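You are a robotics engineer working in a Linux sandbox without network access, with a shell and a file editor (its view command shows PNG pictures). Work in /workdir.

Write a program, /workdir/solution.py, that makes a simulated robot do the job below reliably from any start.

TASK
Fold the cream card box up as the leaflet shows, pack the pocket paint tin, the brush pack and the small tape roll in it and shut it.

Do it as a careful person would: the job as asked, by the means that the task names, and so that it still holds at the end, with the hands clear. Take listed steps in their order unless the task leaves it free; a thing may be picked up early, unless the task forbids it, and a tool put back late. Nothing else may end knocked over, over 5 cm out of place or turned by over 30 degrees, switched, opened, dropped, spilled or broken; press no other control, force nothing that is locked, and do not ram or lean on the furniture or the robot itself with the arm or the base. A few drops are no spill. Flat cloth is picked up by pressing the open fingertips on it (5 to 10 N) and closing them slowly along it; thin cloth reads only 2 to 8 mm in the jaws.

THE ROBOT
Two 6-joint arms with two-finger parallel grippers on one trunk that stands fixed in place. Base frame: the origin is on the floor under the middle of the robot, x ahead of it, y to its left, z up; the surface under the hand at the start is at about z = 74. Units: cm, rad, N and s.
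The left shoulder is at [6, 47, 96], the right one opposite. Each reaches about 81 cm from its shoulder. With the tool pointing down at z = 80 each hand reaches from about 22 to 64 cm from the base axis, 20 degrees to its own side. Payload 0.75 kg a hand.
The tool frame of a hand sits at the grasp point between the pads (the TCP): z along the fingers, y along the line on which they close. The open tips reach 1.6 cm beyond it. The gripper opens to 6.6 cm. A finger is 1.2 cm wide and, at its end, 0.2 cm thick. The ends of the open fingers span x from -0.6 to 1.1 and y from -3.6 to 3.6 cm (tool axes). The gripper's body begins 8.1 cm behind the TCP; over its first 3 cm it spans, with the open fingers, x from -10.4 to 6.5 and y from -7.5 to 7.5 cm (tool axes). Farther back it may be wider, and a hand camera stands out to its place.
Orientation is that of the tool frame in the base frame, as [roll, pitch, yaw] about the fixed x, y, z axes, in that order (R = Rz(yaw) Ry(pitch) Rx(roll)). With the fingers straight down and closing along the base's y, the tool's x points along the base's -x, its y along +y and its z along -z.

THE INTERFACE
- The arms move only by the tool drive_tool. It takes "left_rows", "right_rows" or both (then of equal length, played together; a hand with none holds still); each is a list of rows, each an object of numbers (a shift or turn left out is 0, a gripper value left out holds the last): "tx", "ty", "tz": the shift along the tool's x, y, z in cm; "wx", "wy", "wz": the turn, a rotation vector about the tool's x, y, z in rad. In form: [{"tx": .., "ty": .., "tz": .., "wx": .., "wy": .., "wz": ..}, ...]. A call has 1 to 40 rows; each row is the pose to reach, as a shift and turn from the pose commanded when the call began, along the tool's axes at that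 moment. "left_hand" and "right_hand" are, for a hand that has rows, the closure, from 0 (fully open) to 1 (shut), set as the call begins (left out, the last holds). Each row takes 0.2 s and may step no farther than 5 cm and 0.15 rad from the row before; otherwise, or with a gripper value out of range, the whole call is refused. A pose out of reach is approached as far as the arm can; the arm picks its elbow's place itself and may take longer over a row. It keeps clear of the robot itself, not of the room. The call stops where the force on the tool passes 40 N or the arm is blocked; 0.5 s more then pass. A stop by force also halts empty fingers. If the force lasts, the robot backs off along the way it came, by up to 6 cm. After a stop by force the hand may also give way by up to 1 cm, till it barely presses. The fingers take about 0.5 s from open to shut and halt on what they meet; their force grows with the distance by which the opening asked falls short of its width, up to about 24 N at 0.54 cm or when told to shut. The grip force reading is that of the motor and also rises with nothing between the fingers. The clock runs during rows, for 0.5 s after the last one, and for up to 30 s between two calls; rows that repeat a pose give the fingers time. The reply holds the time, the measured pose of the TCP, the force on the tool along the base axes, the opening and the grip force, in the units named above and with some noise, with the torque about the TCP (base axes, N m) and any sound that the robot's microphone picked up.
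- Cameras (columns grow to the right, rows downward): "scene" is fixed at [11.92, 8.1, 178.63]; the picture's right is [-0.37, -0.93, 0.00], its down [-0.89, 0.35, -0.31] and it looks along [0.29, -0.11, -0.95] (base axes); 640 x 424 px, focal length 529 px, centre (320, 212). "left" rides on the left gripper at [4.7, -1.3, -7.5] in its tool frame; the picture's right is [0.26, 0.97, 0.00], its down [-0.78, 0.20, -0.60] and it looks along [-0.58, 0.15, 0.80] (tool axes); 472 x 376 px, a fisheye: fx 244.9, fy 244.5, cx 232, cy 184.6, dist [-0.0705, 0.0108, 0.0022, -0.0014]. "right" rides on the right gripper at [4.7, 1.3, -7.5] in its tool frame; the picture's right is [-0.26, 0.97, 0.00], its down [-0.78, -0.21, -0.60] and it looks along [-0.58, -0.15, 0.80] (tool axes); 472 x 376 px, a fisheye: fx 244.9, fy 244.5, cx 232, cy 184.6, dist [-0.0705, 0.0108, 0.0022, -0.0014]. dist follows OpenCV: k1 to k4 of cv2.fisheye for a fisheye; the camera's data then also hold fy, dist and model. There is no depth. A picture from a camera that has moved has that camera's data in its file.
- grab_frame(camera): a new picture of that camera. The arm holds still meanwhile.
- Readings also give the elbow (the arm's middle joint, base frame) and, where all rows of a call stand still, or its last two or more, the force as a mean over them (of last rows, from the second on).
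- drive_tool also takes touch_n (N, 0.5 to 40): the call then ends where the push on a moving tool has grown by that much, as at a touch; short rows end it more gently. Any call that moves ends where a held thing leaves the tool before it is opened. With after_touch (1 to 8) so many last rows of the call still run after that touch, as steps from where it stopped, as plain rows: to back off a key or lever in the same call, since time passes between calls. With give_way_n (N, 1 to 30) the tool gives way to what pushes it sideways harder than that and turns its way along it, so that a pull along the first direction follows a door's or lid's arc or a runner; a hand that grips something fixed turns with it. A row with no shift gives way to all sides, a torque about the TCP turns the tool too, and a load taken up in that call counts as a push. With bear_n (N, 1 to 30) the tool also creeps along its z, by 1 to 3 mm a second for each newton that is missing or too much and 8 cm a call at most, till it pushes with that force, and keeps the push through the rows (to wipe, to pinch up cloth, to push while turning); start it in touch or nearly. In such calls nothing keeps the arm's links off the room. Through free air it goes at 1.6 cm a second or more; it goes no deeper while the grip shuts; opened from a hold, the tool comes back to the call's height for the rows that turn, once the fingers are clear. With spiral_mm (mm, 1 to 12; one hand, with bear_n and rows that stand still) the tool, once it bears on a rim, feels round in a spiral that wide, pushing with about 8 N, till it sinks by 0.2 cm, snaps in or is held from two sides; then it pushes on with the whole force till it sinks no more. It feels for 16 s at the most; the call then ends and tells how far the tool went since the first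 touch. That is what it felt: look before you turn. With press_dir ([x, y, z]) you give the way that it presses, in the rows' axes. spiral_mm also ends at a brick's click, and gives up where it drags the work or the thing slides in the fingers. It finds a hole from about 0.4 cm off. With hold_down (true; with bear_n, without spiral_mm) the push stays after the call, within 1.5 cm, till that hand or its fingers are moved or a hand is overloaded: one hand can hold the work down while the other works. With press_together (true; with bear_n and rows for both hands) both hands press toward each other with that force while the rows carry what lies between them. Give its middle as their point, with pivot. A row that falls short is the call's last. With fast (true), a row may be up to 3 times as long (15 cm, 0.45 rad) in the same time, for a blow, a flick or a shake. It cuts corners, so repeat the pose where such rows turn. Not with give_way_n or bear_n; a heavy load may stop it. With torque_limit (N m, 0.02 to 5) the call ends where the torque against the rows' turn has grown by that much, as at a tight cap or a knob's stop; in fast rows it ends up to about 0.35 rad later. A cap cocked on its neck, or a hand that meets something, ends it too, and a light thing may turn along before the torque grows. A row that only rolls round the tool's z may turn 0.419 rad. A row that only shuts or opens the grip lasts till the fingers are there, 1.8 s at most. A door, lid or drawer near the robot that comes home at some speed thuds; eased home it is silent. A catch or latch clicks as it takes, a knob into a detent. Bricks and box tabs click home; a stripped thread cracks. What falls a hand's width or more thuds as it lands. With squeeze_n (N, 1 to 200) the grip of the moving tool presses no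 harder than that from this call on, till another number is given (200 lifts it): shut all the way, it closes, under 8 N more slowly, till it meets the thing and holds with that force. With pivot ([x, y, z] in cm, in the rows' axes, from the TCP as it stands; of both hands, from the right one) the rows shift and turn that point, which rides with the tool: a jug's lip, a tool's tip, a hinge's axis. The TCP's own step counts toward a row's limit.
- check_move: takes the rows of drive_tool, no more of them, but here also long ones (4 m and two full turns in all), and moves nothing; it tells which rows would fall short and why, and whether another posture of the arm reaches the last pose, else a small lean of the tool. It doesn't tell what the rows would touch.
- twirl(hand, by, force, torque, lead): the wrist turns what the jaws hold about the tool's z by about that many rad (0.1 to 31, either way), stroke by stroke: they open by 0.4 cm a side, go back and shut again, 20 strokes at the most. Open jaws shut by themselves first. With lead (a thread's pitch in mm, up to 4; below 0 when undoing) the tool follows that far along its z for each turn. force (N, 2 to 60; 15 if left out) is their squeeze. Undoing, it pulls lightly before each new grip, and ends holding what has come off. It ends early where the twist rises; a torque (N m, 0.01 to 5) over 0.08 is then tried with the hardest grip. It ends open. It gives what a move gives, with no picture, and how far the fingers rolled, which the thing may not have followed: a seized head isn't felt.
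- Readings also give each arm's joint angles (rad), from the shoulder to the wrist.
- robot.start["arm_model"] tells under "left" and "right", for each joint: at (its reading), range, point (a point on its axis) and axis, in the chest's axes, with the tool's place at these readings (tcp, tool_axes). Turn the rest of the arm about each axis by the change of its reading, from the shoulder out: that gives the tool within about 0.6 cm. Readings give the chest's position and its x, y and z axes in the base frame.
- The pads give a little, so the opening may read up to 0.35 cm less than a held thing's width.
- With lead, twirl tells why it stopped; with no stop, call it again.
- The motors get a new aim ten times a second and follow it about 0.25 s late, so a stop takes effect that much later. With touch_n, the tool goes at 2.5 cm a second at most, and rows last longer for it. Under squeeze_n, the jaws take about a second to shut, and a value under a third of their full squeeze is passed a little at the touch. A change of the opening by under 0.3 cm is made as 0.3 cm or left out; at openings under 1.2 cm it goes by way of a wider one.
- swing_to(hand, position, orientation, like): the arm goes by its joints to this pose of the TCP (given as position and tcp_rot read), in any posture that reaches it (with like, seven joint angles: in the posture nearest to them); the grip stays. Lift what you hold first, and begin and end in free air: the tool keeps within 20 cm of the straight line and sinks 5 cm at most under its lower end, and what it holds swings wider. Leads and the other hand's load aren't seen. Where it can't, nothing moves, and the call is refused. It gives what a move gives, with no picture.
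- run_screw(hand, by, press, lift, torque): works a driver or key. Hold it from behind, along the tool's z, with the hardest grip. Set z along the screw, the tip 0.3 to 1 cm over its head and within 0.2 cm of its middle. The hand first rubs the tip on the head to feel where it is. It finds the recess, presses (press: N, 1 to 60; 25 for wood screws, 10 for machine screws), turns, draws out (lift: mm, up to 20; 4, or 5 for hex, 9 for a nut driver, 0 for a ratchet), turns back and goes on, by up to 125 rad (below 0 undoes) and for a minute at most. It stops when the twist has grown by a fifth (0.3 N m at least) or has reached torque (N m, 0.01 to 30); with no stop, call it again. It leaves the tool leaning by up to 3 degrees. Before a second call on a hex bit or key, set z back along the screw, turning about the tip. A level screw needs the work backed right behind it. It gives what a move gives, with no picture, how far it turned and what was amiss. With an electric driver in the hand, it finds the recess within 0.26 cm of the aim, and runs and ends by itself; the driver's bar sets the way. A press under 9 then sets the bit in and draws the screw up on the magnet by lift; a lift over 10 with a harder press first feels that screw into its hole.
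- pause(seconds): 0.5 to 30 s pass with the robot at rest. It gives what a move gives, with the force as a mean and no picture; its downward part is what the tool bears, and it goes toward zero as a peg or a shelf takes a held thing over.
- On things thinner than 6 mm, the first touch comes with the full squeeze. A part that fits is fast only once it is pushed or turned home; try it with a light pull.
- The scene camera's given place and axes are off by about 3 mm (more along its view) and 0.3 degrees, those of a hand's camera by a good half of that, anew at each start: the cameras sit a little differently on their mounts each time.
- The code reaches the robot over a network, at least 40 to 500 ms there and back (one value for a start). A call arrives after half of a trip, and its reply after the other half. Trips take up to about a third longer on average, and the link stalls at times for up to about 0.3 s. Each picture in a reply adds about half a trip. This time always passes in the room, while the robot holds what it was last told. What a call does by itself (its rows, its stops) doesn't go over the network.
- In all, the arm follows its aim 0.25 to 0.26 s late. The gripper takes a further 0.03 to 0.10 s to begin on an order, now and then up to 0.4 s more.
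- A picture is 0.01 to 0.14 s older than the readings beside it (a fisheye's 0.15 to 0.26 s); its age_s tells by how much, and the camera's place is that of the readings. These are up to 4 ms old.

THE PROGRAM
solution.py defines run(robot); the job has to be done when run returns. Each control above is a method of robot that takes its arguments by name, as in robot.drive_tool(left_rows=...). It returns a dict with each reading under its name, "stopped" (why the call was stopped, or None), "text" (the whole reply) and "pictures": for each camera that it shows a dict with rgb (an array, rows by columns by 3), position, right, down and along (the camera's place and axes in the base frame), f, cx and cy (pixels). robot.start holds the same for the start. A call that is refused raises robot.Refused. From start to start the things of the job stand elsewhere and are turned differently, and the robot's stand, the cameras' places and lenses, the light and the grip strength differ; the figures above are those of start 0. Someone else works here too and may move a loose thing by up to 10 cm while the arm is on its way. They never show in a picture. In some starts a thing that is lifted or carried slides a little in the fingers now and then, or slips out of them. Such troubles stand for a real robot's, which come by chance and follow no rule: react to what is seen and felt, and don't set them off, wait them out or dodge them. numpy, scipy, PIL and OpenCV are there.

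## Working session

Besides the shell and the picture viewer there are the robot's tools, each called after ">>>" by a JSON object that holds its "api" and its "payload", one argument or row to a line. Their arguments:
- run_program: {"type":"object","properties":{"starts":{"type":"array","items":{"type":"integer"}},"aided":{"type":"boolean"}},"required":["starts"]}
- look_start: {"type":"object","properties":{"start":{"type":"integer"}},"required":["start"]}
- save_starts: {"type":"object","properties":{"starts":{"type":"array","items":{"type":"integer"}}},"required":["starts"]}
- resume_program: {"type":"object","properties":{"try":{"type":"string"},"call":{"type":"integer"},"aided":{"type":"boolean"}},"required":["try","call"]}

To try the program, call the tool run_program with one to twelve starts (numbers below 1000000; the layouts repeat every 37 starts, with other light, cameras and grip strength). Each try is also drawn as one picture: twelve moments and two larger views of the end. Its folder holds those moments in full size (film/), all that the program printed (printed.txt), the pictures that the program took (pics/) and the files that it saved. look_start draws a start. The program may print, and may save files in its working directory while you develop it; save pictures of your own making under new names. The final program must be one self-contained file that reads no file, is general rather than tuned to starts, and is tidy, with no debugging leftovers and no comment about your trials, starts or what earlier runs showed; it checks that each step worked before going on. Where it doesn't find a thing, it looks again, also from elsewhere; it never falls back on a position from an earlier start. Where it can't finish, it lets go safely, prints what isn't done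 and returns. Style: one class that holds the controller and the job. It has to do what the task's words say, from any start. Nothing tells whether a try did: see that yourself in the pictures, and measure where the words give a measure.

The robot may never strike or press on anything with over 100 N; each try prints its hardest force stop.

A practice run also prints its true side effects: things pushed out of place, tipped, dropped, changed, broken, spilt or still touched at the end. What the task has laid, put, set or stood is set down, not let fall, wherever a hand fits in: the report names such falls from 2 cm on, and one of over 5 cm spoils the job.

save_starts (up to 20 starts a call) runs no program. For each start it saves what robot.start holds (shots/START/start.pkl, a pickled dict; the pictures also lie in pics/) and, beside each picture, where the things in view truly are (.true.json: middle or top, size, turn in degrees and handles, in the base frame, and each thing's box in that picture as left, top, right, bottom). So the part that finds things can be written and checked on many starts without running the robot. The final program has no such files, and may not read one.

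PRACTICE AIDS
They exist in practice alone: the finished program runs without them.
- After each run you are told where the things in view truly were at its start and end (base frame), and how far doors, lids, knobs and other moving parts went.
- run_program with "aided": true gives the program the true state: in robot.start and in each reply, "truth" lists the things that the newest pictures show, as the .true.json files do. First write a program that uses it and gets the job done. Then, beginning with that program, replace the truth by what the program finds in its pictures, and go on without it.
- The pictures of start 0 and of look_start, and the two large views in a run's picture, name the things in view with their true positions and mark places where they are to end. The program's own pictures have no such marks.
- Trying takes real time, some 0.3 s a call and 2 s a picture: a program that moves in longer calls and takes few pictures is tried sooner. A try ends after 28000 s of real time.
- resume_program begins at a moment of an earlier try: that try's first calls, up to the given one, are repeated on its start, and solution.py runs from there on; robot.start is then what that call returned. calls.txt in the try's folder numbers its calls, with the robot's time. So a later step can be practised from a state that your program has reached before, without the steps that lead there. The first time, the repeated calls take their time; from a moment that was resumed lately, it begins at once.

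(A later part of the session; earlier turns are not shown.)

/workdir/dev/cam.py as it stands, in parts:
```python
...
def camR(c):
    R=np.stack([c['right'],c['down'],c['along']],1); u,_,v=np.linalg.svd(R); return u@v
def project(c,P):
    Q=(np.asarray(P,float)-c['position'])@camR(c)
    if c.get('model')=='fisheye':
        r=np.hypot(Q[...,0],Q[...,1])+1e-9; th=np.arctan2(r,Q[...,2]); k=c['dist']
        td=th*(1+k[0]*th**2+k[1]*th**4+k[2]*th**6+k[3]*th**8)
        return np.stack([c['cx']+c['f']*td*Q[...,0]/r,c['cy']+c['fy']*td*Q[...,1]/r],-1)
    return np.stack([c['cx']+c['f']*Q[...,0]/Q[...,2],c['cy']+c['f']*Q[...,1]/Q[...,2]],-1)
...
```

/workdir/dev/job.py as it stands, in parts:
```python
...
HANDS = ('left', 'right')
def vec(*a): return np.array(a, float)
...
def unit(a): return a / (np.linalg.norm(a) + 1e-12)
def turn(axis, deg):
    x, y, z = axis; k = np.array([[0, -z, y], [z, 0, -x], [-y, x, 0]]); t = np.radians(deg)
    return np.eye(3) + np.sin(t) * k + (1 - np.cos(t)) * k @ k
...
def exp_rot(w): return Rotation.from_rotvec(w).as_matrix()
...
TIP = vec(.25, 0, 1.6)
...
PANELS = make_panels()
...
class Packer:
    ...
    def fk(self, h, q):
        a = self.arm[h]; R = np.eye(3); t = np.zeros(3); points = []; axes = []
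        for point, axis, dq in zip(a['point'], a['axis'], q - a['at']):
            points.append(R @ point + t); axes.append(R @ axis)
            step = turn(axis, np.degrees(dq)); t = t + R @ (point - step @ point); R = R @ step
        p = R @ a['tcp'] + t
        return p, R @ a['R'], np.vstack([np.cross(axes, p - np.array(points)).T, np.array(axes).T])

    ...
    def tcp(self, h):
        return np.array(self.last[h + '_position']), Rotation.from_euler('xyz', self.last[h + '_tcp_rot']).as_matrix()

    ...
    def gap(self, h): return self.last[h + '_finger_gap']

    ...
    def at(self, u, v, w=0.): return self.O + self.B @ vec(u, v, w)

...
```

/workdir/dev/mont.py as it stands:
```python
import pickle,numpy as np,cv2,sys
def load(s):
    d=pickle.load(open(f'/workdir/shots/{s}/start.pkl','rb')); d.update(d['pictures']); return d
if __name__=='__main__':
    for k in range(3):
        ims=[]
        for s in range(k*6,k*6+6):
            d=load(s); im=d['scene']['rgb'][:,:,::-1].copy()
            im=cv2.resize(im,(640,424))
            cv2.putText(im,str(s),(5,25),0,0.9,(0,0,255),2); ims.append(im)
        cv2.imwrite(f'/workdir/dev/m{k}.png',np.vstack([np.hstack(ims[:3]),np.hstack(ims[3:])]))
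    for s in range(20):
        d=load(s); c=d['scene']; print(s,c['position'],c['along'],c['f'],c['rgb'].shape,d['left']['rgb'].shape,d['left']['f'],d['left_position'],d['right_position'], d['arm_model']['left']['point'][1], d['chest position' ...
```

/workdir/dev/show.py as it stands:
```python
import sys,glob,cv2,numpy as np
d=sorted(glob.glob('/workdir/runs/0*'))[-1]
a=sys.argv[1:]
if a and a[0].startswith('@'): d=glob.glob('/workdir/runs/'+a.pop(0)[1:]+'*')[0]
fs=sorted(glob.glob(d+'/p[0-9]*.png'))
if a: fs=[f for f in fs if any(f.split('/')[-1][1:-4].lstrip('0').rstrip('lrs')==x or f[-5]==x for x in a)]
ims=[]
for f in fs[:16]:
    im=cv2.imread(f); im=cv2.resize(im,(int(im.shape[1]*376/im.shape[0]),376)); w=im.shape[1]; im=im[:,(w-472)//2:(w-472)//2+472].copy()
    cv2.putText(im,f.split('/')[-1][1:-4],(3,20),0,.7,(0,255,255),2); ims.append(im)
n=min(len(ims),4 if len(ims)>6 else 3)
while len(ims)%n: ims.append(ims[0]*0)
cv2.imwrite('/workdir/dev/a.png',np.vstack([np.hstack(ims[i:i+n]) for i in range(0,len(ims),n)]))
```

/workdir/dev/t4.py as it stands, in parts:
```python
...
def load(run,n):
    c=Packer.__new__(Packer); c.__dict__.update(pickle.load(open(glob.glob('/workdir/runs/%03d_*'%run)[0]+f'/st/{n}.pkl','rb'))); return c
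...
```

```bash
cd /workdir/dev; cat > t6.py <<'E'
from job import *
import pickle
np.set_printoptions(precision=1,suppress=True,linewidth=200)
class Rb: pass
for st in (13,11):
    out,pics,true,start=pickle.load(open(f'../runs/019_start{st}/cal.pkl','rb'))
    r=Rb(); r.start=start; c=Packer(r)
    for h in HANDS:
        D=[o for o in out if o[0]==h and o[1] in('slow','up')]
        e=np.array([o[3]-o[2] for o in D])*1e3; w=np.array([o[4] for o in D])
        sh=c.arm[h]['point'][1]
        ext=[]
        for o in D:
            p,R=o[5]; wr=p-R[:,2]*18; ext.append([np.hypot(*(wr-sh)[:2]), np.hypot(*(p-sh)[:2])])
        ext=np.array(ext); x=(ext[:,0]-45)/10
        print(st,h,'ext range',ext[:,0].min(),ext[:,0].max(), 'start rot',start[h+'_tcp_rot'])
        for j in range(6):
            A=np.column_stack([np.ones(len(D)),x,w[:,j],w[:,j]*x])
            co=np.linalg.lstsq(A,e[:,j],rcond=None)[0]
            A2=A[:,[0,2]]; co2=np.linalg.lstsq(A2,e[:,j],rcond=None)[0]
            print('  j',j,co,'sd %.1f'%(e[:,j]-A@co).std(),'|',co2,'sd %.1f'%(e[:,j]-A2@co2).std())
E
python3 t6.py
```

```text
13 left ext range 42.42143517026844 56.03211658227193 start rot [3.128, -0.009, 3.14]
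  j 0 [ 0. -1.  2. -0.] sd 1.5 | [-0.4  2. ] sd 1.5
  j 1 [-2.9 -8.5 19.5  2. ] sd 2.4 | [-6.6 20.5] sd 4.1
  j 2 [ 4.9  2.   6.7 -1.7] sd 4.4 | [5.8 6. ] sd 4.5
  j 3 [-1.4  3.2  3.5 -0.3] sd 4.3 | [-0.1  3.6] sd 4.5
  j 4 [-20.9   2.    5.   -1.5] sd 4.5 | [-20.    4.3] sd 4.7
  j 5 [ 1.8 -4.4  6.1 -0.2] sd 5.4 | [-0.1  6. ] sd 5.7
13 right ext range 39.20422299714978 54.677473127812085 start rot [-3.137, -0.01, -3.14]
  j 0 [ 1.3 -1.   1.6  0.9] sd 1.5 | [0.8 2.1] sd 1.6
  j 1 [-12.1  -7.1  19.9   2.3] sd 1.9 | [-15.   20.6] sd 4.0
  j 2 [-3.4  1.6  6.3  0.1] sd 4.7 | [-2.7  6.5] sd 4.7
  j 3 [ 4.8  0.3  4.4 -3. ] sd 2.9 | [4.8 3.2] sd 3.2
  j 4 [-9.3 -0.4  3.8  1.9] sd 2.5 | [-9.5  4.6] sd 2.7
  j 5 [ 1.  -2.9  6.6 -4.2] sd 3.8 | [-0.7  4.4] sd 4.2
11 left ext range 39.14172514344619 57.904899143115635 start rot [3.129, -0.009, 3.142]
  j 0 [-0.1  0.3  1.9  0.5] sd 0.9 | [-0.1  2.1] sd 1.0
  j 1 [-4.7 -7.6 19.7  2.5] sd 1.9 | [-7.9 21.7] sd 3.9
  j 2 [ 0.8 -0.   7.4  0.4] sd 3.3 | [0.8 7.6] sd 3.3
  j 3 [-0.1 -1.5  2.9  0.3] sd 2.2 | [-0.6  3. ] sd 2.3
  j 4 [-17.7   1.4   5.5   0.7] sd 3.7 | [-17.1   6. ] sd 3.7
  j 5 [-0.6  2.2  4.7 -0.4] sd 3.2 | [0.1 4.6] sd 3.4
11 right ext range 47.60297500933147 57.12353193501522 start rot [-3.135, -0.009, -3.139]
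  j 0 [-0.5 -0.1  1.5  1.1] sd 0.6 | [-0.5  2.5] sd 0.7
  j 1 [-9.7 -6.7 20.8  1.8] sd 2.5 | [-15.   21.9] sd 3.0
  j 2 [-3.7 -1.2  4.9  3.1] sd 5.0 | [-4.4  7.3] sd 5.0
  j 3 [13.1 -8.2 -4.9  7.6] sd 3.2 | [6.3 1.4] sd 4.2
  j 4 [-10.5   2.4   0.9   3.8] sd 3.6 | [-8.8  3.8] sd 3.8
  j 5 [-4.8  5.2 -4.4  7.5] sd 3.9 | [-0.4  1.9] sd 4.8
```

```bash
cd /workdir/dev; cat > t7.py <<'E'
from job import *
import pickle,cam
class Rb: pass
out,pics,true,start=pickle.load(open(f'../runs/019_start13/cal.pkl','rb'))
r=Rb(); r.start=start; c=Packer(r); b=true['cream card box']; c.O=vec(*b['centre'][:2],74); c.B=turn(W,b['yaw'])
print({k:v for k,v in pics[1].items() if k!='rgb'})
ims=[]
for p in [pics[i] for i in (1,2,3,18,19,20)]:
    im=p['rgb'][:,:,::-1].copy()
    for n,(_,_,_,o) in PANELS.items():
        o=np.array(o)
        for a,b in zip(o,np.roll(o,-1,0)):
            P=[c.at(*(a+(b-a)*t),.3) for t in np.linspace(0,1,12)]
            for x in cam.project({**p,**{k:np.array(p[k]) for k in('position','right','down','along','dist')}},P): cv2.circle(im,(int(x[0]),int(x[1])),1,(0,0,255),-1)
    ims.append(im[::-1,::-1])
cv2.imwrite('a.png',np.vstack([np.hstack(ims[:3]),np.hstack(ims[3:])]))
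E
python3 t7.py
```

```text
{'position': array([38.31, 22.96, 87.49]), 'right': array([ 0.6793,  0.7291, -0.0838]), 'down': array([ 0.6847, -0.5885,  0.43  ]), 'along': array([ 0.2641, -0.3495, -0.899 ]), 'f': 244.9, 'cx': 232.0, 'cy': 184.6, 'fy': 244.5, 'dist': array([-0.0705,  0.0108,  0.0022, -0.0014]), 'model': 'fisheye', 'age_s': 0.172, 'hand': 'left', 'i': 2}
```

View /workdir/dev/a.png

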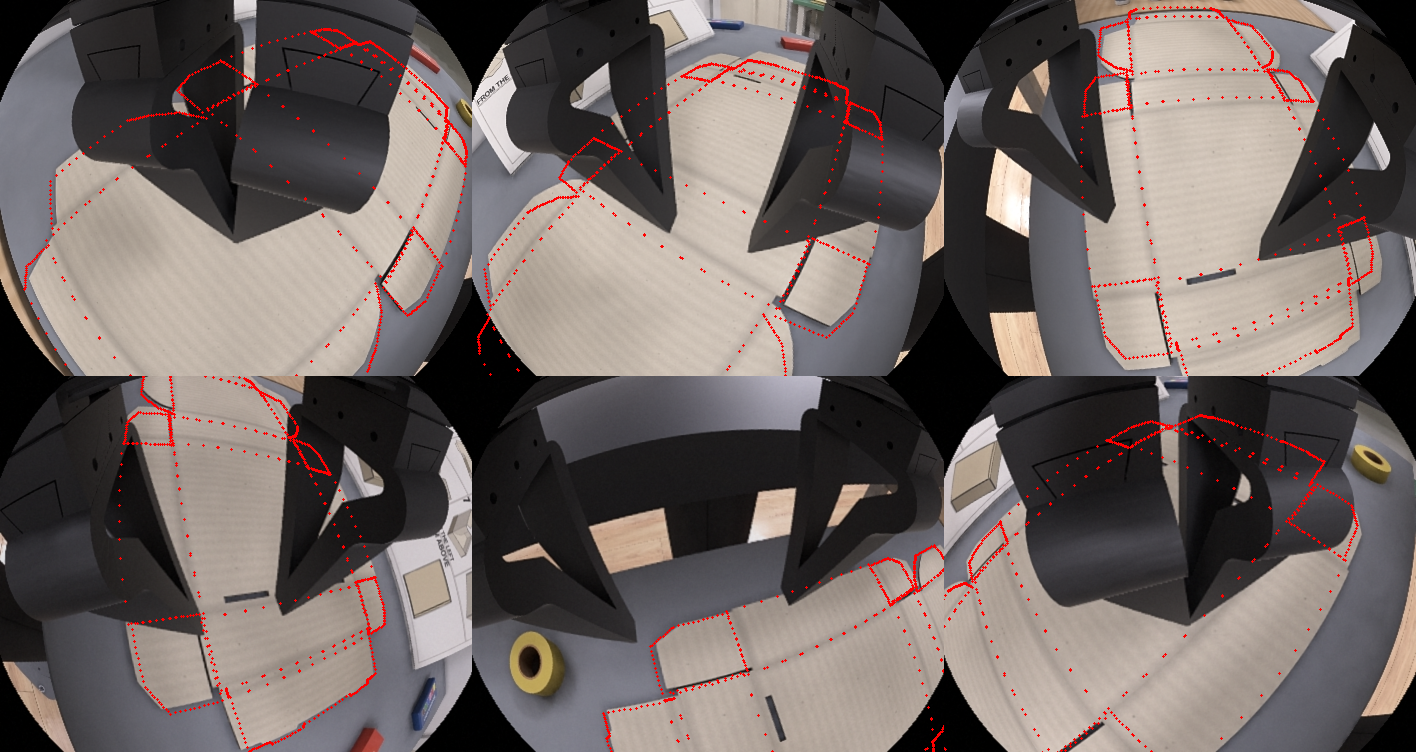

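```bash
cd /workdir/dev; cat > t8.py <<'E'
from job import *
import pickle,cam
from scipy.ndimage import map_coordinates, gaussian_filter
np.set_printoptions(precision=2,suppress=True,linewidth=200)
class Rb: pass
def inside(poly,P):
    poly=np.array(poly,np.float32); return np.array([cv2.pointPolygonTest(poly,(float(x),float(y)),False)>=0 for x,y in P])
def samples():
    S=[]
    for n,(_,_,_,o) in PANELS.items():
        o=np.array(o)
        for a,b in zip(o,np.roll(o,-1,0)):
            L=np.linalg.norm(b-a)
            if L<1: continue
            t=(b-a)/L; nn=np.array([t[1],-t[0]])
            if inside(o,[(a+b)/2+nn*.05])[0]: nn=-nn
            for s in np.arange(.4,L-.3,.5):
                p=a+t*s
                if not any(inside(PANELS[m][3],[p+nn*d])[0] for m in PANELS for d in(.1,.5,1.)): S.append((*p,*t,*nn))
    return np.array(S)
S=samples()
def fit(c,p,draw=False):
    p={**p}; g=np.log(p['rgb'].astype(float).mean(2)+5); gs=gaussian_filter(g,.7)
    R0=cam.camR(p); p0=p['position'].copy(); x=np.zeros(6)
    def camat(x): 
        R=exp_rot(x[3:])@R0; return {**p,'position':p0+x[:3],'right':R[:,0],'down':R[:,1],'along':R[:,2]}
    N=np.column_stack([S[:,4:6],0*S[:,0]])@c.B.T; T=np.column_stack([S[:,2:4],0*S[:,0]])@c.B.T
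    P=c.O+np.column_stack([S[:,:2],0*S[:,0]])@c.B.T
    P[:,2]+=np.where(((p0-P)*N).sum(1)>0,0,.3)
    for reach in(22,14,8,5,3,3):
        k=camat(x); a=cam.project(k,P); t=cam.project(k,P+T*.05)-a; t/=np.linalg.norm(t,axis=1)[:,None]; n=t[:,::-1]*[1,-1]
        n*=np.sign(((cam.project(k,P+N*.05-W*0)-a)*n).sum(1))[:,None]
        s=np.arange(-reach-3,reach+3.1,.5); X=a[:,None]+s[None,:,None]*n[:,None]
        v=map_coordinates(gs,[X[...,1],X[...,0]],order=1,mode='constant',cval=0)
        d=v[:,4:-8]-v[:,8:-4]; ok=(v[:,:-12]>np.log(140))&(v[:,12:]>np.log(62))&(v[:,12:]<v[:,:-12]-.2)
        d=d*ok; i=d.argmax(1); r=np.arange(len(d)); good=(d[r,i]>.12)&(i>0)&(i<d.shape[1]-1)&(np.hypot(a[:,0]-232,a[:,1]-184)<235)
        i=np.clip(i,1,d.shape[1]-2); sub=.5*(d[r,i-1]-d[r,i+1])/(d[r,i-1]-2*d[r,i]+d[r,i+1]-1e-9)
        off=s[6:-6][i]+.5*np.clip(sub,-1,1); tgt=a+n*off[:,None]
        for _ in range(4):
            e=((tgt-cam.project(camat(x),P))*n).sum(1)[good]
            J=np.stack([((cam.project(camat(x+dx),P)-cam.project(camat(x),P))*n).sum(1)[good]/1e-4 for dx in np.eye(6)*1e-4],1)
            w=1/(1+(e/(reach/4))**2); pr=np.diag(1/vec(1,1,1,.06,.06,.06)**2)
            H=J.T@(J*w[:,None])+pr; x=x+np.linalg.solve(H,J.T@(w*e)-pr@x)
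    return x,np.linalg.inv(H),good.sum(),np.median(np.abs(e)),tgt[good],cam.project(camat(x),P)
if __name__=='__main__':
  res={}
  for st in(13,11):
    out,pics,true,start=pickle.load(open(f'../runs/019_start{st}/cal.pkl','rb'))
    r=Rb(); r.start=start; c=Packer(r); b=true['cream card box']; c.O=vec(*b['centre'][:2],74); c.B=turn(W,b['yaw'])
    for p in pics[1:]:
        x,C,n,e,_,_=fit(c,p); o=out[p['i']]; tp,R=o[5]; tp=tp+R@TIP
        dt=x[:3]+np.cross(x[3:],tp-p['position'])
        print(st,p['hand'][0],n,'%.2f'%e,'tip',dt,'rot',np.degrees(x[3:]),'sd',np.sqrt(np.diag(C))[:3].max().round(2),'q',o[2])
        res.setdefault((st,p['hand']),[]).append((x,C,n,e,o,p['position']))
  pickle.dump(res,open('/tmp/calfit.pkl','wb'))
E
python3 t8.py | sed 's/  */ /g'
```

```text
13 l 127 0.15 tip [0.08 0.71 0.16] rot [0.96 2.89 1.2 ] sd 0.13 q [ 0.64 0.66 1.53 0.07 1.16 -0.41]
13 l 103 0.20 tip [0.35 1.02 0. ] rot [1.55 2.66 1.75] sd 0.13 q [ 0.86 0.5 1.75 -0.06 0.84 -0.38]
13 l 183 0.17 tip [ 0.34 0.85 -0.3 ] rot [1.78 2.43 0.97] sd 0.06 q [1.06 0.73 1.23 0.12 0.92 2.09]
13 l 52 0.15 tip [0.02 0.46 0.18] rot [0.77 2.61 0.65] sd 0.42 q [0.63 0.87 1. 0.07 1.22 2.08]
13 l 66 0.16 tip [0.18 0.68 0.38] rot [0.9 3. 0.51] sd 0.22 q [0.9 0.69 1.41 0.4 1.2 1.25]
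13 l 100 0.21 tip [0.12 0.8 0.1 ] rot [1.95 2.38 1.6 ] sd 0.12 q [ 0.91 0.44 1.73 -0.06 1.09 1.42]
13 l 101 0.13 tip [0.18 0.86 0.04] rot [1.67 2.14 1.25] sd 0.12 q [ 0.93 0.59 1.44 0.06 1.2 -0.14]
13 l 103 0.21 tip [0.07 0.45 0.19] rot [-0.68 2.54 0.51] sd 0.09 q [ 0.43 0.59 1.58 0.57 0.89 -1.83]
13 l 118 0.20 tip [0.35 0.99 0.24] rot [2.18 1.39 1.91] sd 0.05 q [ 1.11 0.79 1.25 -0.23 1.45 -0.13]
13 l 61 0.08 tip [-0.05 0.13 0.15] rot [0.94 1.47 0.99] sd 1.0 q [ 0.7 0.68 1.33 0.14 0.85 -1.49]
13 l 118 0.16 tip [ 0.28 0.9 -0.27] rot [0.62 2.9 1.3 ] sd 0.15 q [ 0.69 0.42 1.78 0.07 0.69 -0.67]
13 l 87 0.14 tip [ 0.5 1.17 -0.2 ] rot [2.28 2.02 1.16] sd 0.17 q [1.14 0.89 1.04 0. 1.04 0.34]
13 l 64 0.09 tip [ 0.34 0.94 -0.11] rot [1.53 2.17 1.76] sd 0.15 q [ 0.88 0.94 0.99 -0.11 1.14 -1.59]
13 l 113 0.13 tip [0.08 0.83 0.22] rot [1.35 1.47 1.85] sd 0.15 q [ 0.86 0.81 1.23 -0.18 1.4 -1.45]
13 l 114 0.30 tip [-0.4 0.7 -0.06] rot [-0.13 1.32 0.36] sd 0.16 q [0.73 0.59 1.55 0.16 0.81 1.85]
13 l 57 0.08 tip [ 1.05 1.19 -0.14] rot [ 1.83 -0.35 3.16] sd 0.37 q [ 1.15 0.73 1.57 -0.82 0.75 -0.18]
13 r 67 0.16 tip [ 0.43 -0.09 -0.39] rot [-0.17 -0.17 1.79] sd 0.49 q [ 0.77 0.76 1.22 -0.08 0.7 -0.52]
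13 r 131 0.18 tip [ 0.38 -0.18 -0.21] rot [-1.34 0.39 0.88] sd 0.05 q [ 1.22 0.74 1.35 -0.48 1.3 -0.09]
13 r 89 0.19 tip [ 0.32 -0.24 -0.1 ] rot [-1.59 2.23 1.34] sd 0.27 q [ 1.08 0.48 1.69 -0.07 0.91 -1.98]
13 r 67 0.17 tip [ 0.38 -0.43 -0.25] rot [-1.06 -0.13 1.32] sd 0.12 q [1.08 0.87 1.14 0.05 1. 1.61]
13 r 58 0.60 tip [ 0. -0.41 -0.27] rot [-1.13 -1.65 2.16] sd 0.27 q [ 1.14 0.51 1.83 -0.36 0.68 -1.71]
13 r 119 0.19 tip [ 0.47 -0.39 -0.13] rot [-0.84 0.09 1.12] sd 0.1 q [ 1.1 0.72 1.44 -0.1 0.86 1.15]
13 r 66 0.11 tip [ 0.49 -0.43 0.04] rot [-1.29 0.98 1.01] sd 0.17 q [0.89 0.36 1.94 0.03 0.49 2.07]
13 r 57 0.14 tip [ 0.32 -0.4 -0.06] rot [-0.4 0.16 1.33] sd 0.65 q [0.98 0.84 1.1 0.2 1.2 2.02]
13 r 78 0.07 tip [ 0.39 -0.48 -0.02] rot [0.14 0.3 1.36] sd 0.23 q [0.97 0.77 1.3 0.28 1.08 1.66]
13 r 50 0.14 tip [ 0.33 -0.57 -0.04] rot [0.4 0.71 1.21] sd 0.17 q [0.84 0.58 1.52 0.02 1.1 1.88]
13 r 126 0.24 tip [ 0.32 -0.03 -0.07] rot [-0.34 0.78 1.37] sd 0.1 q [ 0.72 0.81 1.06 0.11 1.28 -0.65]
13 r 156 0.24 tip [ 0.45 -0.23 -0.09] rot [-1. 0.44 1.23] sd 0.1 q [ 1.11 0.58 1.6 -0.33 0.84 0.12]
13 r 64 0.05 tip [ 0.34 -0.69 -0.36] rot [-1.06 -0.52 1.19] sd 0.26 q [ 1.13 0.73 1.36 -0.15 0.79 2.23]
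13 r 115 0.18 tip [ 0.29 -0.27 -0.19] rot [-1.07 0.26 1.31] sd 0.11 q [ 1.11 0.72 1.35 -0.09 0.88 -0.72]
13 r 69 0.68 tip [-0.15 -1.44 -0.38] rot [2.16 0.01 1. ] sd 0.48 q [ 1.07 0.77 1.2 -0.08 1.19 -2.05]
13 r 62 0.09 tip [ 0.33 -0.55 -0.27] rot [-0.93 -0.3 1.19] sd 0.45 q [ 1.1 0.83 1.15 -0.07 1.05 1.86]
11 l 93 0.28 tip [0.3 0.13 0.2 ] rot [ 1.81 -1.45 -4.13] sd 0.15 q [ 0.45 0.59 1.66 0.03 1.1 -0.37]
11 l 94 0.19 tip [-0.27 -0.35 0.31] rot [ 1.68 -3.13 -3.78] sd 0.15 q [ 0.66 0.42 1.9 -0.05 0.76 -0.39]
11 l 170 0.20 tip [-0.23 -0.46 0.17] rot [ 1.32 -3.72 -2.93] sd 0.05 q [0.87 0.62 1.43 0.19 0.86 2.01]
11 l 53 0.07 tip [0.18 0.21 0.36] rot [ 1.06 -1.68 -3.03] sd 0.99 q [0.73 0.63 1.55 0.38 1.19 1.25]
11 l 66 0.32 tip [-0.03 -0.28 0.81] rot [ 0.48 -2.43 -4.44] sd 0.22 q [ 0.88 0.86 0.96 -0.27 1.16 1.32]
11 l 103 0.24 tip [ 0.12 -0.42 0.26] rot [ 1.38 -2.74 -3.88] sd 0.11 q [ 0.73 0.35 1.89 -0.08 1.01 1.45]
11 l 106 0.15 tip [ 0.02 -0.22 0.2 ] rot [ 1.64 -3.09 -3.24] sd 0.16 q [ 0.75 0.5 1.6 0.05 1.14 -0.13]
11 l 96 0.21 tip [-0.66 0.5 -0.1 ] rot [ 3.26 -2.78 -2.62] sd 0.1 q [ 0.22 0.56 1.62 0.58 0.97 -1.83]
11 l 132 0.21 tip [ 0.13 -0.68 0.33] rot [ 0.95 -2.89 -3.83] sd 0.06 q [ 0.97 0.66 1.51 -0.29 1.3 -0.05]
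11 l 63 0.09 tip [ 0.23 0.33 -0.27] rot [ 2.47 -1.2 -2.92] sd 0.99 q [ 0.49 0.6 1.46 0.22 0.82 -1.57]
11 l 24 0.50 tip [ 2.13 -1.89 -2.15] rot [-4.67 -0.75 -3.82] sd 0.47 q [ 0.85 0.99 0.87 -0.18 0.93 -0.07]
11 l 145 0.13 tip [-0.4 -0.08 0.4 ] rot [ 2.34 -2.92 -3.43] sd 0.11 q [ 0.47 0.35 1.9 0.17 0.66 -0.77]
11 l 48 0.12 tip [-0.35 -0.05 0.79] rot [ 0.86 -2.32 -3.51] sd 0.55 q [0.97 0.76 1.29 0.05 0.93 0.31]
11 l 56 0.12 tip [-0.05 -0.25 0.41] rot [ 1.78 -3.22 -3.18] sd 0.25 q [ 0.7 0.81 1.26 -0.09 1. -1.59]
11 l 102 0.18 tip [-0.12 -0.41 0.45] rot [ 1.84 -4.13 -3.87] sd 0.32 q [ 0.69 0.69 1.45 -0.23 1.27 -1.38]
11 l 66 0.13 tip [ 0.54 -0.36 0.1 ] rot [ 1.88 -0.62 -3.42] sd 0.46 q [0.52 0.52 1.68 0.22 0.79 1.78]
11 r 105 0.27 tip [-0.22 0.61 0.44] rot [ 2.1 -0.2 -1.48] sd 0.3 q [ 1.04 0.77 1.16 -0.06 1.15 -2. ]
11 r 47 0.20 tip [-0.25 0.57 0.32] rot [ 2.49 0.44 -0.94] sd 0.31 q [ 1.09 0.76 1.35 -0.28 0.89 -1.83]
11 r 94 0.13 tip [0.16 0.74 0.64] rot [ 2.26 0.51 -1.82] sd 0.18 q [0.89 0.64 1.43 0.03 0.72 2.09]
11 r 144 0.18 tip [-0.43 0.61 0.18] rot [ 2.75 0.35 -1.25] sd 0.07 q [ 1.08 0.9 1. -0.27 1.1 -0. ]
11 r 101 0.12 tip [0.24 0.47 0.61] rot [ 2.19 0.09 -2.1 ] sd 0.2 q [0.91 0.57 1.55 0.44 0.62 1.63]
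11 r 98 0.19 tip [-0.43 0.8 0.3 ] rot [ 2.56 0.42 -1.23] sd 0.19 q [ 1.16 1. 0.93 -0.3 1.02 1.88]
11 r 63 0.82 tip [-1.3 0.76 -1.39] rot [ 0.11 -14. -0.67] sd 0.16 q [ 1.09 0.75 1.32 -0.22 0.96 -1.56]
11 r 61 0.08 tip [-0.08 0.75 0.54] rot [ 2.4 0.41 -1.73] sd 0.21 q [1.01 0.9 1.04 0.13 1.03 1.77]
11 r 100 0.18 tip [-0.06 0.54 -0.1 ] rot [ 1.78 3.27 -1.76] sd 0.16 q [ 0.92 0.93 1.03 0.02 1.26 -1.53]
11 r 57 0.23 tip [-0.54 -0.92 -1.29] rot [ 1.43 -6.75 -4.93] sd 0.14 q [ 0.91 0.95 0.9 -0.2 1.08 1.46]
11 r 121 0.10 tip [-0.03 0.51 0.56] rot [ 1.99 0.67 -1.64] sd 0.1 q [ 0.97 0.73 1.23 0.03 1.1 -1.51]
11 r 104 0.18 tip [-0.01 0.57 0.71] rot [ 1.82 0.94 -1.66] sd 0.25 q [ 1.02 0.84 0.98 0.18 1.19 -1.74]
11 r 116 0.18 tip [0.13 0.17 0.89] rot [ 1.8 1.03 -1.61] sd 0.32 q [ 1.07 0.92 0.93 0.26 0.96 -1.93]
11 r 149 0.19 tip [-0.07 0.51 0.36] rot [ 2.03 -0.13 -2.01] sd 0.07 q [ 0.85 0.77 1.22 0.41 1.07 -0.68]
11 r 192 0.16 tip [0.13 0.41 0.53] rot [ 1.99 0.2 -1.71] sd 0.08 q [ 0.81 0.71 1.22 0.18 1.08 -1.83]
11 r 99 0.37 tip [-0.18 0.52 0.35] rot [ 2.78 0.07 -0.62] sd 0.07 q [ 0.95 0.91 0.99 -0.02 1.3 -1.05]
```

```bash
cd /workdir/dev; cat > t9.py <<'E'
from job import *
import pickle
np.set_printoptions(precision=2,suppress=True,linewidth=200)
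class Rb: pass
res=pickle.load(open('/tmp/calfit.pkl','rb'))
def skew(v): return np.cross(np.eye(3),v)
for (st,h),D in res.items():
    out,pics,true,start=pickle.load(open(f'../runs/019_start{st}/cal.pkl','rb'))
    r=Rb(); r.start=start; c=Packer(r)
    D=[d for d in D if d[3]<.32 and d[2]>55]
    for model in('q','q+cam','q+cam+box','q+cam+box+sag'):
        rows=[]
        for x,C,n,e,o,pc in D:
            p,R,J=c.fk(h,o[2]); tip=o[5][0]+o[5][1]@TIP; d=pc-p
            Jc=np.vstack([J[:3]+np.cross(J[3:].T,d).T,J[3:]]); A=[Jc]; pr=[.04]*6
            if 'cam' in model: A.append(np.eye(6).reshape(6,6)@np.block([[R,np.zeros((3,3))],[np.zeros((3,3)),R]])); pr+=[.15]*3+[.004]*3
            if 'box' in model:
                A.append(np.column_stack([np.r_[U,0,0,0],np.r_[V,0,0,0],np.r_[np.cross(W,pc-vec(42,5,74)),W]])); pr+=[.04,.04,.006]
            if 'sag' in model:
                tq=J[:3].T@(-W)-J[3:].T@np.cross(R[:,2]*10,-W)
                A.append(Jc*tq/30); pr+=[.03]*6
            T=np.eye(6); T[:3,3:]=-skew(tip-pc).T*-1*-1
            T[:3,3:]=np.array([np.cross(e_,tip-pc) for e_ in np.eye(3)]).T
            rows.append((np.hstack(A),x,np.linalg.inv(C*1+np.diag(vec(.03,.03,.03,.002,.002,.002)**2)),T))
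        H=sum(A.T@Wt@A for A,x,Wt,T in rows)+np.diag(1/np.array(pr)**2); co=np.linalg.solve(H,sum(A.T@Wt@x for A,x,Wt,T in rows))
        E=np.array([T@(x-A@co) for A,x,Wt,T in rows]); chi=np.mean([(x-A@co)@Wt@(x-A@co) for A,x,Wt,T in rows])
        print(st,h,model,len(D),'chi %.1f'%chi,'tip',np.median(np.abs(E[:,:3]),0)*1.5,'rot',np.degrees(np.median(np.abs(E[:,3:]),0))*1.5,'dq deg',np.degrees(co[:6]), co[6:9] if 'cam' in model else '', np.degrees(co[-6:]) if 'sag' in model else '')
E
python3 t9.py | sed 's/  */ /g'
```

```text
13 left q 15 chi 14.9 tip [0.14 0.15 0.1 ] rot [0.25 0.45 0.18] dq deg [-1.2 0.7 -1.27 0.92 3.13 -0.16] 
13 left q+cam 15 chi 8.9 tip [0.1 0.1 0.1] rot [0.14 0.35 0.23] dq deg [-1.19 0.77 -1.28 1.03 3.07 -0.21] [ 0.03 0.09 -0.05] 
13 left q+cam+box 15 chi 6.6 tip [0.07 0.07 0.1 ] rot [0.14 0.3 0.19] dq deg [-1.2 0.65 -1.04 1.09 2.97 0.09] [ 0.04 0.06 -0.06] 
13 left q+cam+box+sag 15 chi 6.1 tip [0.07 0.07 0.1 ] rot [0.16 0.3 0.15] dq deg [-1.2 1.16 -1.26 1.09 2.94 0.07] [ 0.04 0.06 -0.11] [ 0. -0.25 0.19 -1.17 -0.15 -0. ]
13 right q 13 chi 23.2 tip [0.12 0.21 0.12] rot [0.21 0.42 0.15] dq deg [-0.52 0.47 -0.62 0.08 0.91 -1.84] 
13 right q+cam 13 chi 6.7 tip [0.1 0.11 0.13] rot [0.16 0.35 0.18] dq deg [-0.41 0.42 -0.5 -0.01 0.93 -1.75] [-0.2 -0.09 -0. ] 
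13 right q+cam+box 13 chi 4.8 tip [0.04 0.08 0.13] rot [0.18 0.24 0.15] dq deg [-0.34 0.49 -0.52 -0.02 0.92 -1.3 ] [-0.19 -0.08 -0.05] 
13 right q+cam+box+sag 13 chi 3.3 tip [0.05 0.07 0.12] rot [0.19 0.23 0.12] dq deg [-0.32 0.32 0.75 -0.05 1.02 -1.24] [-0.17 -0.08 -0.14] [ 0. 0.25 -1.69 -1.21 0.63 -0. ]
11 left q 12 chi 42.4 tip [0.26 0.3 0.11] rot [0.53 0.51 0.2 ] dq deg [ 1.6 -0.95 1.07 -3.58 -1.6 0.01] 
11 left q+cam 12 chi 13.4 tip [0.22 0.14 0.13] rot [0.33 0.93 0.19] dq deg [ 1.52 0.04 0.6 -3.43 -1.84 -0.13] [ 0.15 -0.15 -0.61] 
11 left q+cam+box 12 chi 7.6 tip [0.16 0.07 0.14] rot [0.24 0.66 0.13] dq deg [ 1.48 0.16 0.06 -3.54 -1.47 -0.81] [ 0.1 -0.08 -0.49] 
11 left q+cam+box+sag 12 chi 6.5 tip [0.19 0.07 0.13] rot [0.26 0.67 0.13] dq deg [ 1.51 -0.57 1.05 -3.57 -1.47 -0.66] [ 0.1 -0.09 -0.49] [ 0. 0.47 -1.15 0.49 0.49 0. ]
11 right q 13 chi 117.0 tip [0.21 0.21 0.21] rot [0.23 0.47 0.3 ] dq deg [-0.01 -0.72 0.77 1.37 -1.73 1.24] 
11 right q+cam 13 chi 108.9 tip [0.15 0.09 0.19] rot [0.37 0.28 0.25] dq deg [ 0.04 -0.66 0.48 1.26 -1.41 1.35] [0.18 0.05 0.12] 
11 right q+cam+box 13 chi 100.2 tip [0.13 0.08 0.2 ] rot [0.38 0.4 0.32] dq deg [ 0.02 -0.13 -0.42 1.22 -1.1 0.93] [0.18 0.05 0.09] 
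11 right q+cam+box+sag 13 chi 97.6 tip [0.15 0.08 0.18] rot [0.52 0.49 0.32] dq deg [ 0.07 -1.76 -1.04 1.09 -1.03 1.16] [0.17 0.02 0.23] [ 0. 0.75 0.85 0.57 -2.03 -0. ]
```

```bash
cd /workdir/dev; python3 show.py @018
```

```text
(no output)
```

View /workdir/dev/a.png

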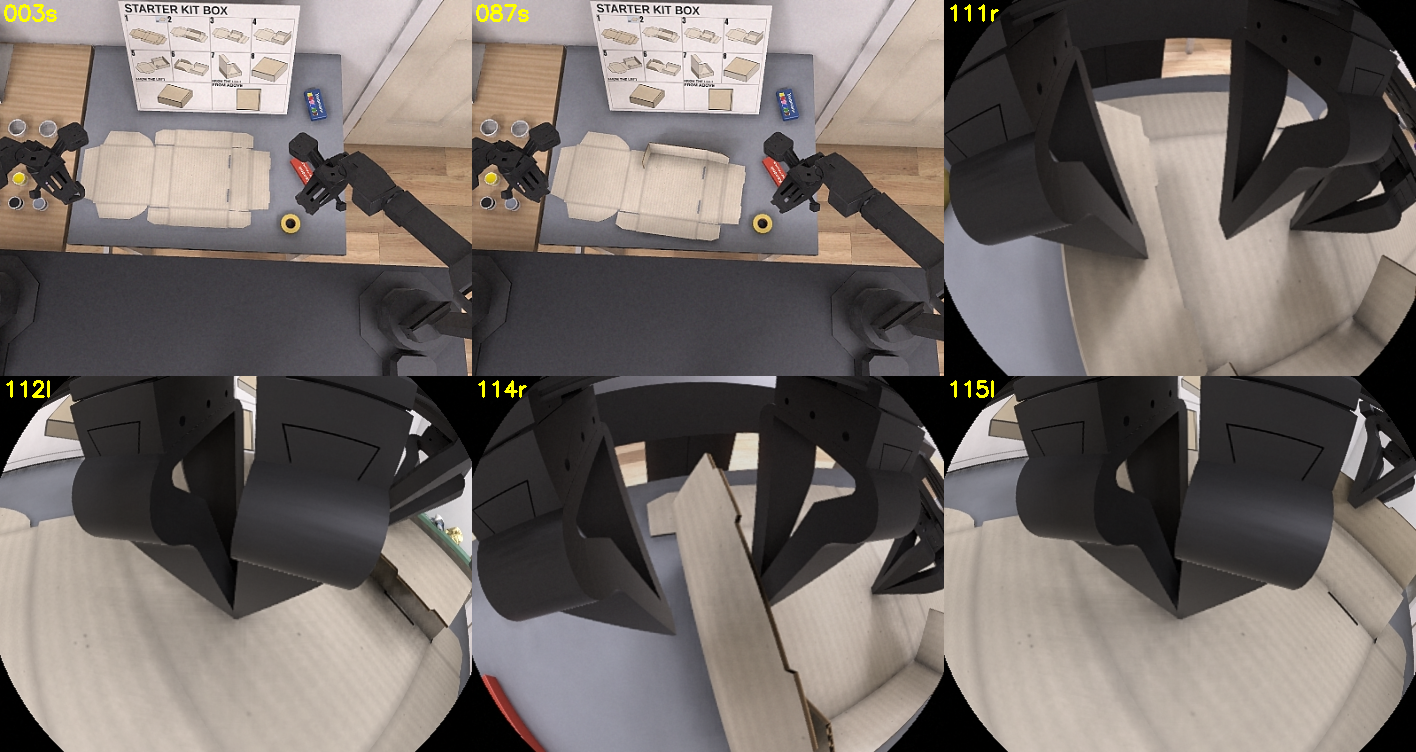

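```bash
cd /workdir/dev; cat > t10.py <<'E'
from job import *
import pickle,cam
from mont import load
np.set_printoptions(precision=2,suppress=True,linewidth=200)
class Rb: pass
def tips(c,h,p,tp,R,gap):
    g=p['rgb'].astype(np.float32).max(2); res=[];cr=[]
    for s in(-1,1):
        a=cam.project(p,tp+R@vec(.25,s*gap/2,1.6)); b=cam.project(p,tp+R@vec(.4,s*(gap/2+.6),0)); d=unit(a-b)
        x0,y0=np.round(a).astype(int); k=4; w=20
        crop=cv2.resize(g[y0-w:y0+w,x0-w:x0+w],None,fx=k,fy=k,interpolation=cv2.INTER_CUBIC)
        im=cv2.resize(p['rgb'][y0-w:y0+w,x0-w:x0+w,::-1],None,fx=k,fy=k,interpolation=cv2.INTER_CUBIC)
        for xx in(-.6,1.1): cv2.circle(im,tuple(np.round((cam.project(p,tp+R@vec(xx,s*gap/2,1.6))-[x0-w,y0-w]+.5)*k).astype(int)),2,(0,0,255),-1)
        cr.append(im)
    return np.vstack(cr)
rows=[]
for st in(13,11):
    out,pics,true,start=pickle.load(open(f'../runs/019_start{st}/cal.pkl','rb'))
    r=Rb(); r.start=start; c=Packer(r); row=[]
    for i in(1,2,3,6,17,18,19,22):
        p=pics[i]; o=out[p['i']]; row.append(tips(c,p['hand'],p,*o[5],o[7]))
    rows.append(np.hstack(row))
cv2.imwrite('a.png',np.vstack(rows))
E
python3 t10.py
```

```text
(no output)
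```

View /workdir/dev/a.png

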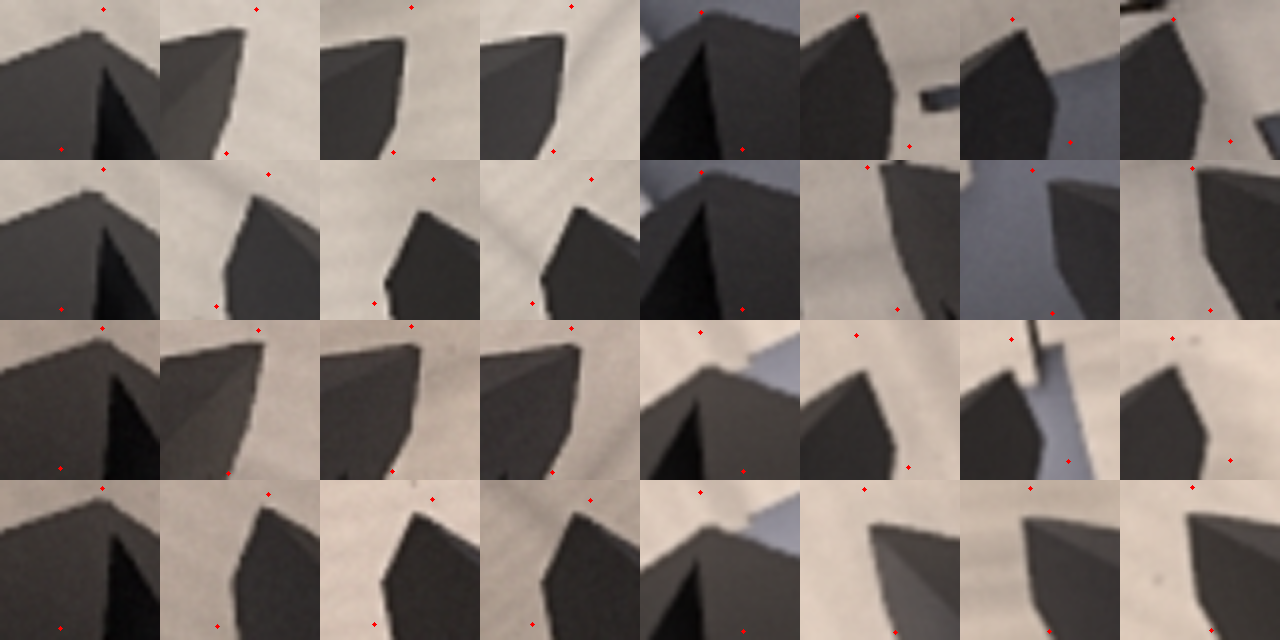

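```bash
cd /workdir/dev; cat > t10.py <<'E'
from job import *
import pickle,cam
from mont import load
np.set_printoptions(precision=2,suppress=True,linewidth=200)
class Rb: pass
def corner(p,a):
    x0,y0=np.round(a).astype(int); k=4; w=14
    g=cv2.resize(p['rgb'][y0-w:y0+w,x0-w:x0+w].astype(np.float32).mean(2),None,fx=k,fy=k,interpolation=cv2.INTER_CUBIC)
    lo,hi=np.percentile(g[-12:],15),np.percentile(g[:12],10)
    if hi<lo+30: return None
    n,lab=cv2.connectedComponents((g<(lo+min(hi,lo+90))/2).astype(np.uint8))
    l=np.bincount(lab[-1],minlength=2)[1:].argmax()+1; ys,xs=np.nonzero(lab==l)
    if ys.min()<4: return None
    top=ys<=ys.min()+1
    return (vec(xs[top].mean(),ys.min())+.5)/k-.5+[x0-w,y0-w]
for h in HANDS:
  D=[]
  for st in range(20):
    S=load(st); r=Rb(); r.start=S; c=Packer(r); p=S['pictures'][h]; tp,R=c.tcp(h); gap=c.gap(h)
    A=[cam.project(p,tp+R@vec(-.4,s*3.3,1.5)) for s in(-1,1)]; C=[corner(p,a) for a in A]
    if all(x is not None for x in C): D.append(np.r_[C[0]-A[0],C[1]-A[1]]); print(h,st,gap,D[-1],((p['position']-tp)@R))
  print(np.mean(D,0),np.std(D,0))
for st in(13,11):
    out,pics,true,start=pickle.load(open(f'../runs/019_start{st}/cal.pkl','rb'))
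    for p in pics[1:]:
        o=out[p['i']]; tp,R=o[5]
        if o[7]<6: continue
        A=[cam.project(p,tp+R@vec(-.4,s*3.3,1.5)) for s in(-1,1)]; C=[corner(p,a) for a in A]
        if all(x is not None for x in C): print(st,p['hand'],o[7],np.r_[C[0]-A[0],C[1]-A[1]],((p['position']-tp)@R))
E
python3 t10.py | sed 's/  */ /g'
```

```text
nan nan
nan nan
numpy/_core/fromnumeric.py:3860: RuntimeWarning: Mean of empty slice.
  return _methods._mean(a, axis=axis, dtype=dtype,
numpy/_core/_methods.py:144: RuntimeWarning: invalid value encountered in scalar divide
  ret = ret.dtype.type(ret / rcount)
numpy/_core/_methods.py:222: RuntimeWarning: Degrees of freedom <= 0 for slice
  ret = _var(a, axis=axis, dtype=dtype, out=out, ddof=ddof,
numpy/_core/_methods.py:180: RuntimeWarning: invalid value encountered in divide
  arrmean = um.true_divide(arrmean, div, out=arrmean,
numpy/_core/_methods.py:214: RuntimeWarning: invalid value encountered in scalar divide
  ret = ret.dtype.type(ret / rcount)
```

```bash
cd /workdir/dev; cat >> t10.py <<'E'
p=pics[3]; o=out[p['i']]; tp,R=o[5]; print(o[7]); a=cam.project(p,tp+R@vec(-.4,3.3,1.5)); print(a); x0,y0=np.round(a).astype(int); print(p['rgb'][y0-14:y0+14:3,x0-14:x0+14:3].mean(2).astype(int)); print(corner(p,a))
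E
python3 t10.py 2>&1 | tail -14
```

```text
nan nan
6.6
[300.09 174.17]
[[193 192 194 196 193 202  42  42  42  41]
 [197 200 198 195 197 139  39  42  41  40]
 [198 194 195 195 199  49  45  40  42  42]
 [190 195 195 191 195  75  42  43  43  43]
 [196 194 199 198 197  98  42  43  42  43]
 [198 196 197 195 193 154  38  41  40  42]
 [190 192 194 193 195 192  36  41  41  41]
 [195 196 198 200 195 204  39  42  41  42]
 [196 194 195 195 196 195  50  41  41  43]
 [190 191 189 193 190 195  89  39  41  40]]
None
```

```bash
cd /workdir/dev; sed -i '$ d' t10.py; sed -i 's/vec(-.4,s\*3.3,1.5)/vec(.8,s*3.3,1.5)/' t10.py; python3 t10.py 2>&1| sed 's/  */ /g' | cut -c1-70
```

```text
left 0 6.6 [-1.7 -1.03 -1.95 -0.66] [ 4.66 -1.25 -7.46]
left 1 6.59 [-1.52 -3.32 0.62 -2.16] [ 4.75 -1.22 -7.46]
left 2 6.6 [-1.86 -3.14 -0.54 -2.76] [ 4.64 -1.26 -7.48]
left 3 6.59 [-3.84 -3.97 -1.31 -2.89] [ 4.75 -1.28 -7.47]
left 4 6.59 [-5.2 -6.28 -2.51 -4.75] [ 4.72 -1.19 -7.45]
left 5 6.61 [-9.74 -2.28 -4.92 -0.62] [ 4.67 -1.26 -7.47]
left 6 6.6 [-2.79 -1.48 -2.06 -1.75] [ 4.69 -1.2 -7.48]
left 7 6.59 [ -5.27 -11.7 6.41 -8.21] [ 4.72 -1.21 -7.48]
left 8 6.61 [-5.31 -5.14 0.67 -3.42] [ 4.75 -1.22 -7.46]
left 9 6.6 [-4.25 -2.47 -0.11 -1.28] [ 4.71 -1.29 -7.46]
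left 10 6.6 [-0.66 -0.67 -0.06 0.35] [ 4.69 -1.28 -7.46]
left 11 6.6 [ 0.94 -3.71 -1.16 -3.37] [ 4.7 -1.22 -7.48]
left 12 6.59 [-3.19 -0.57 -3.46 -0.39] [ 4.67 -1.26 -7.51]
left 13 6.6 [-3.98 -0.74 0.06 0.65] [ 4.72 -1.22 -7.49]
left 14 6.6 [-6.59 -1.18 0.08 0.25] [ 4.68 -1.2 -7.45]
left 15 6.6 [-5.74 -8.51 -4.26 -7.96] [ 4.76 -1.29 -7.45]
left 16 6.6 [-2.1 0.79 -0.32 1.75] [ 4.69 -1.23 -7.45]
left 17 6.6 [ 0.69 -7.45 0.59 -6.12] [ 4.66 -1.24 -7.46]
left 18 6.59 [-5.14 -4.75 1.38 -2.85] [ 4.72 -1.3 -7.48]
left 19 6.6 [-2.31 -7.6 2.92 -5.05] [ 4.69 -1.27 -7.44]
[-3.48 -3.76 -0.5 -2.56] [2.51 3.14 2.45 2.7 ]
right 0 6.6 [ 0.65 -6.55 7.39 -8.16] [ 4.79 1.33 -7.63]
right 1 6.59 [-9.78 -2.33 -1.25 -4.91] [ 4.69 1.17 -7.66]
right 2 6.6 [-0.67 -5.42 8.72 -7.3 ] [ 4.78 1.31 -7.64]
right 3 6.59 [0.28 2.48 3.32 2.31] [ 4.63 1.26 -7.67]
right 4 6.59 [-7.08 -1.56 -0.39 -4.42] [ 4.73 1.14 -7.67]
right 5 6.61 [-4.61 -2.38 -1.79 -3.48] [ 4.81 1.3 -7.64]
right 6 6.6 [-1.85 -1.39 3.42 -3.28] [ 4.81 1.24 -7.67]
right 7 6.59 [ 0.14 -5.57 8.63 -6.95] [ 4.76 1.18 -7.62]
right 8 6.61 [-2.36 2.96 2.27 1.92] [ 4.67 1.19 -7.64]
right 9 6.6 [0.52 1.58 2.34 0.78] [ 4.7 1.33 -7.63]
right 10 6.6 [ 0.23 -1.79 11.84 -8.02] [ 4.79 1.32 -7.63]
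right 11 6.6 [-3.43 -0.31 13.2 -2.31] [ 4.79 1.2 -7.62]
right 12 6.59 [ 4.57 -0.94 8.74 -1.97] [ 4.76 1.34 -7.65]
right 13 6.6 [-3.15 -5.51 3.97 -7.27] [ 4.76 1.19 -7.63]
right 14 6.6 [-3.47 -3.93 4.08 -6.42] [ 4.81 1.21 -7.64]
right 15 6.6 [-2.1 -4.45 7.62 -5.61] [ 4.67 1.32 -7.61]
right 16 6.6 [-2.22 -1.05 12.31 -7.09] [ 4.8 1.24 -7.64]
right 17 6.6 [-3.87 -1.49 0.37 -2.85] [ 4.78 1.24 -7.63]
right 18 6.59 [ 0.32 -1.14 6.36 -2.76] [ 4.64 1.27 -7.64]
right 19 6.6 [-4.18 -2.89 3.72 -5. ] [ 4.76 1.29 -7.62]
[-2.1 -2.08 5.24 -4.14] [3.04 2.57 4.36 3.1 ]
13 left 6.6 [-3.07 0.55 -0.27 1.49] [ 4.65 -1.21 -7.46]
13 left 6.6 [-3.17 -0.25 -0.79 0.58] [ 4.66 -1.21 -7.42]
13 left 6.6 [-3.44 -1.84 -0.56 -0.64] [ 4.73 -1.24 -7.44]
13 left 6.6 [-1.87 -4.75 -0.44 -3.33] [ 4.78 -1.23 -7.32]
13 left 6.6 [-12.75 -12.65 -0.03 1.3 ] [ 4.67 -1.2 -7.47]
13 right 6.6 [ 0.25 -3.57 6.95 -4.52] [ 4.63 1.28 -7.63]
13 right 6.6 [-3.16 -4.98 3.79 -6.43] [ 4.74 1.16 -7.61]
13 right 6.6 [-2.03 -6.04 5.61 -7.46] [ 4.79 1.25 -7.63]
13 right 6.6 [ 0.27 -5.03 6.37 -5.74] [ 4.68 1.3 -7.58]
11 left 6.6 [ 1.01 -2.98 -1.78 -2.82] [ 4.65 -1.25 -7.44]
11 left 6.6 [ 1.03 -3.35 -1.33 -3.24] [ 4.68 -1.25 -7.47]
11 left 6.6 [ 0.77 -3.45 -1.48 -3.62] [ 4.7 -1.24 -7.45]
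11 left 6.6 [ 1.7 -4.4 -0.29 -4.51] [ 4.74 -1.22 -7.46]
11 left 6.6 [ 1.49 -4.23 -0.87 -3.93] [ 4.72 -1.22 -7.45]
11 right 6.6 [-2.98 1.92 0.06 0.34] [ 4.72 1.21 -7.64]
11 right 6.6 [-2.12 0.96 -0.46 -0.34] [ 4.73 1.23 -7.61]
11 right 6.6 [-0.02 1.78 2.16 0.62] [ 4.67 1.29 -7.6 ]
11 right 6.6 [-0.71 2.28 1.27 0.68] [ 4.67 1.29 -7.6 ]
11 right 6.6 [-0.11 1.79 -1.23 -1.15] [ 4.68 1.28 -7.58]
```

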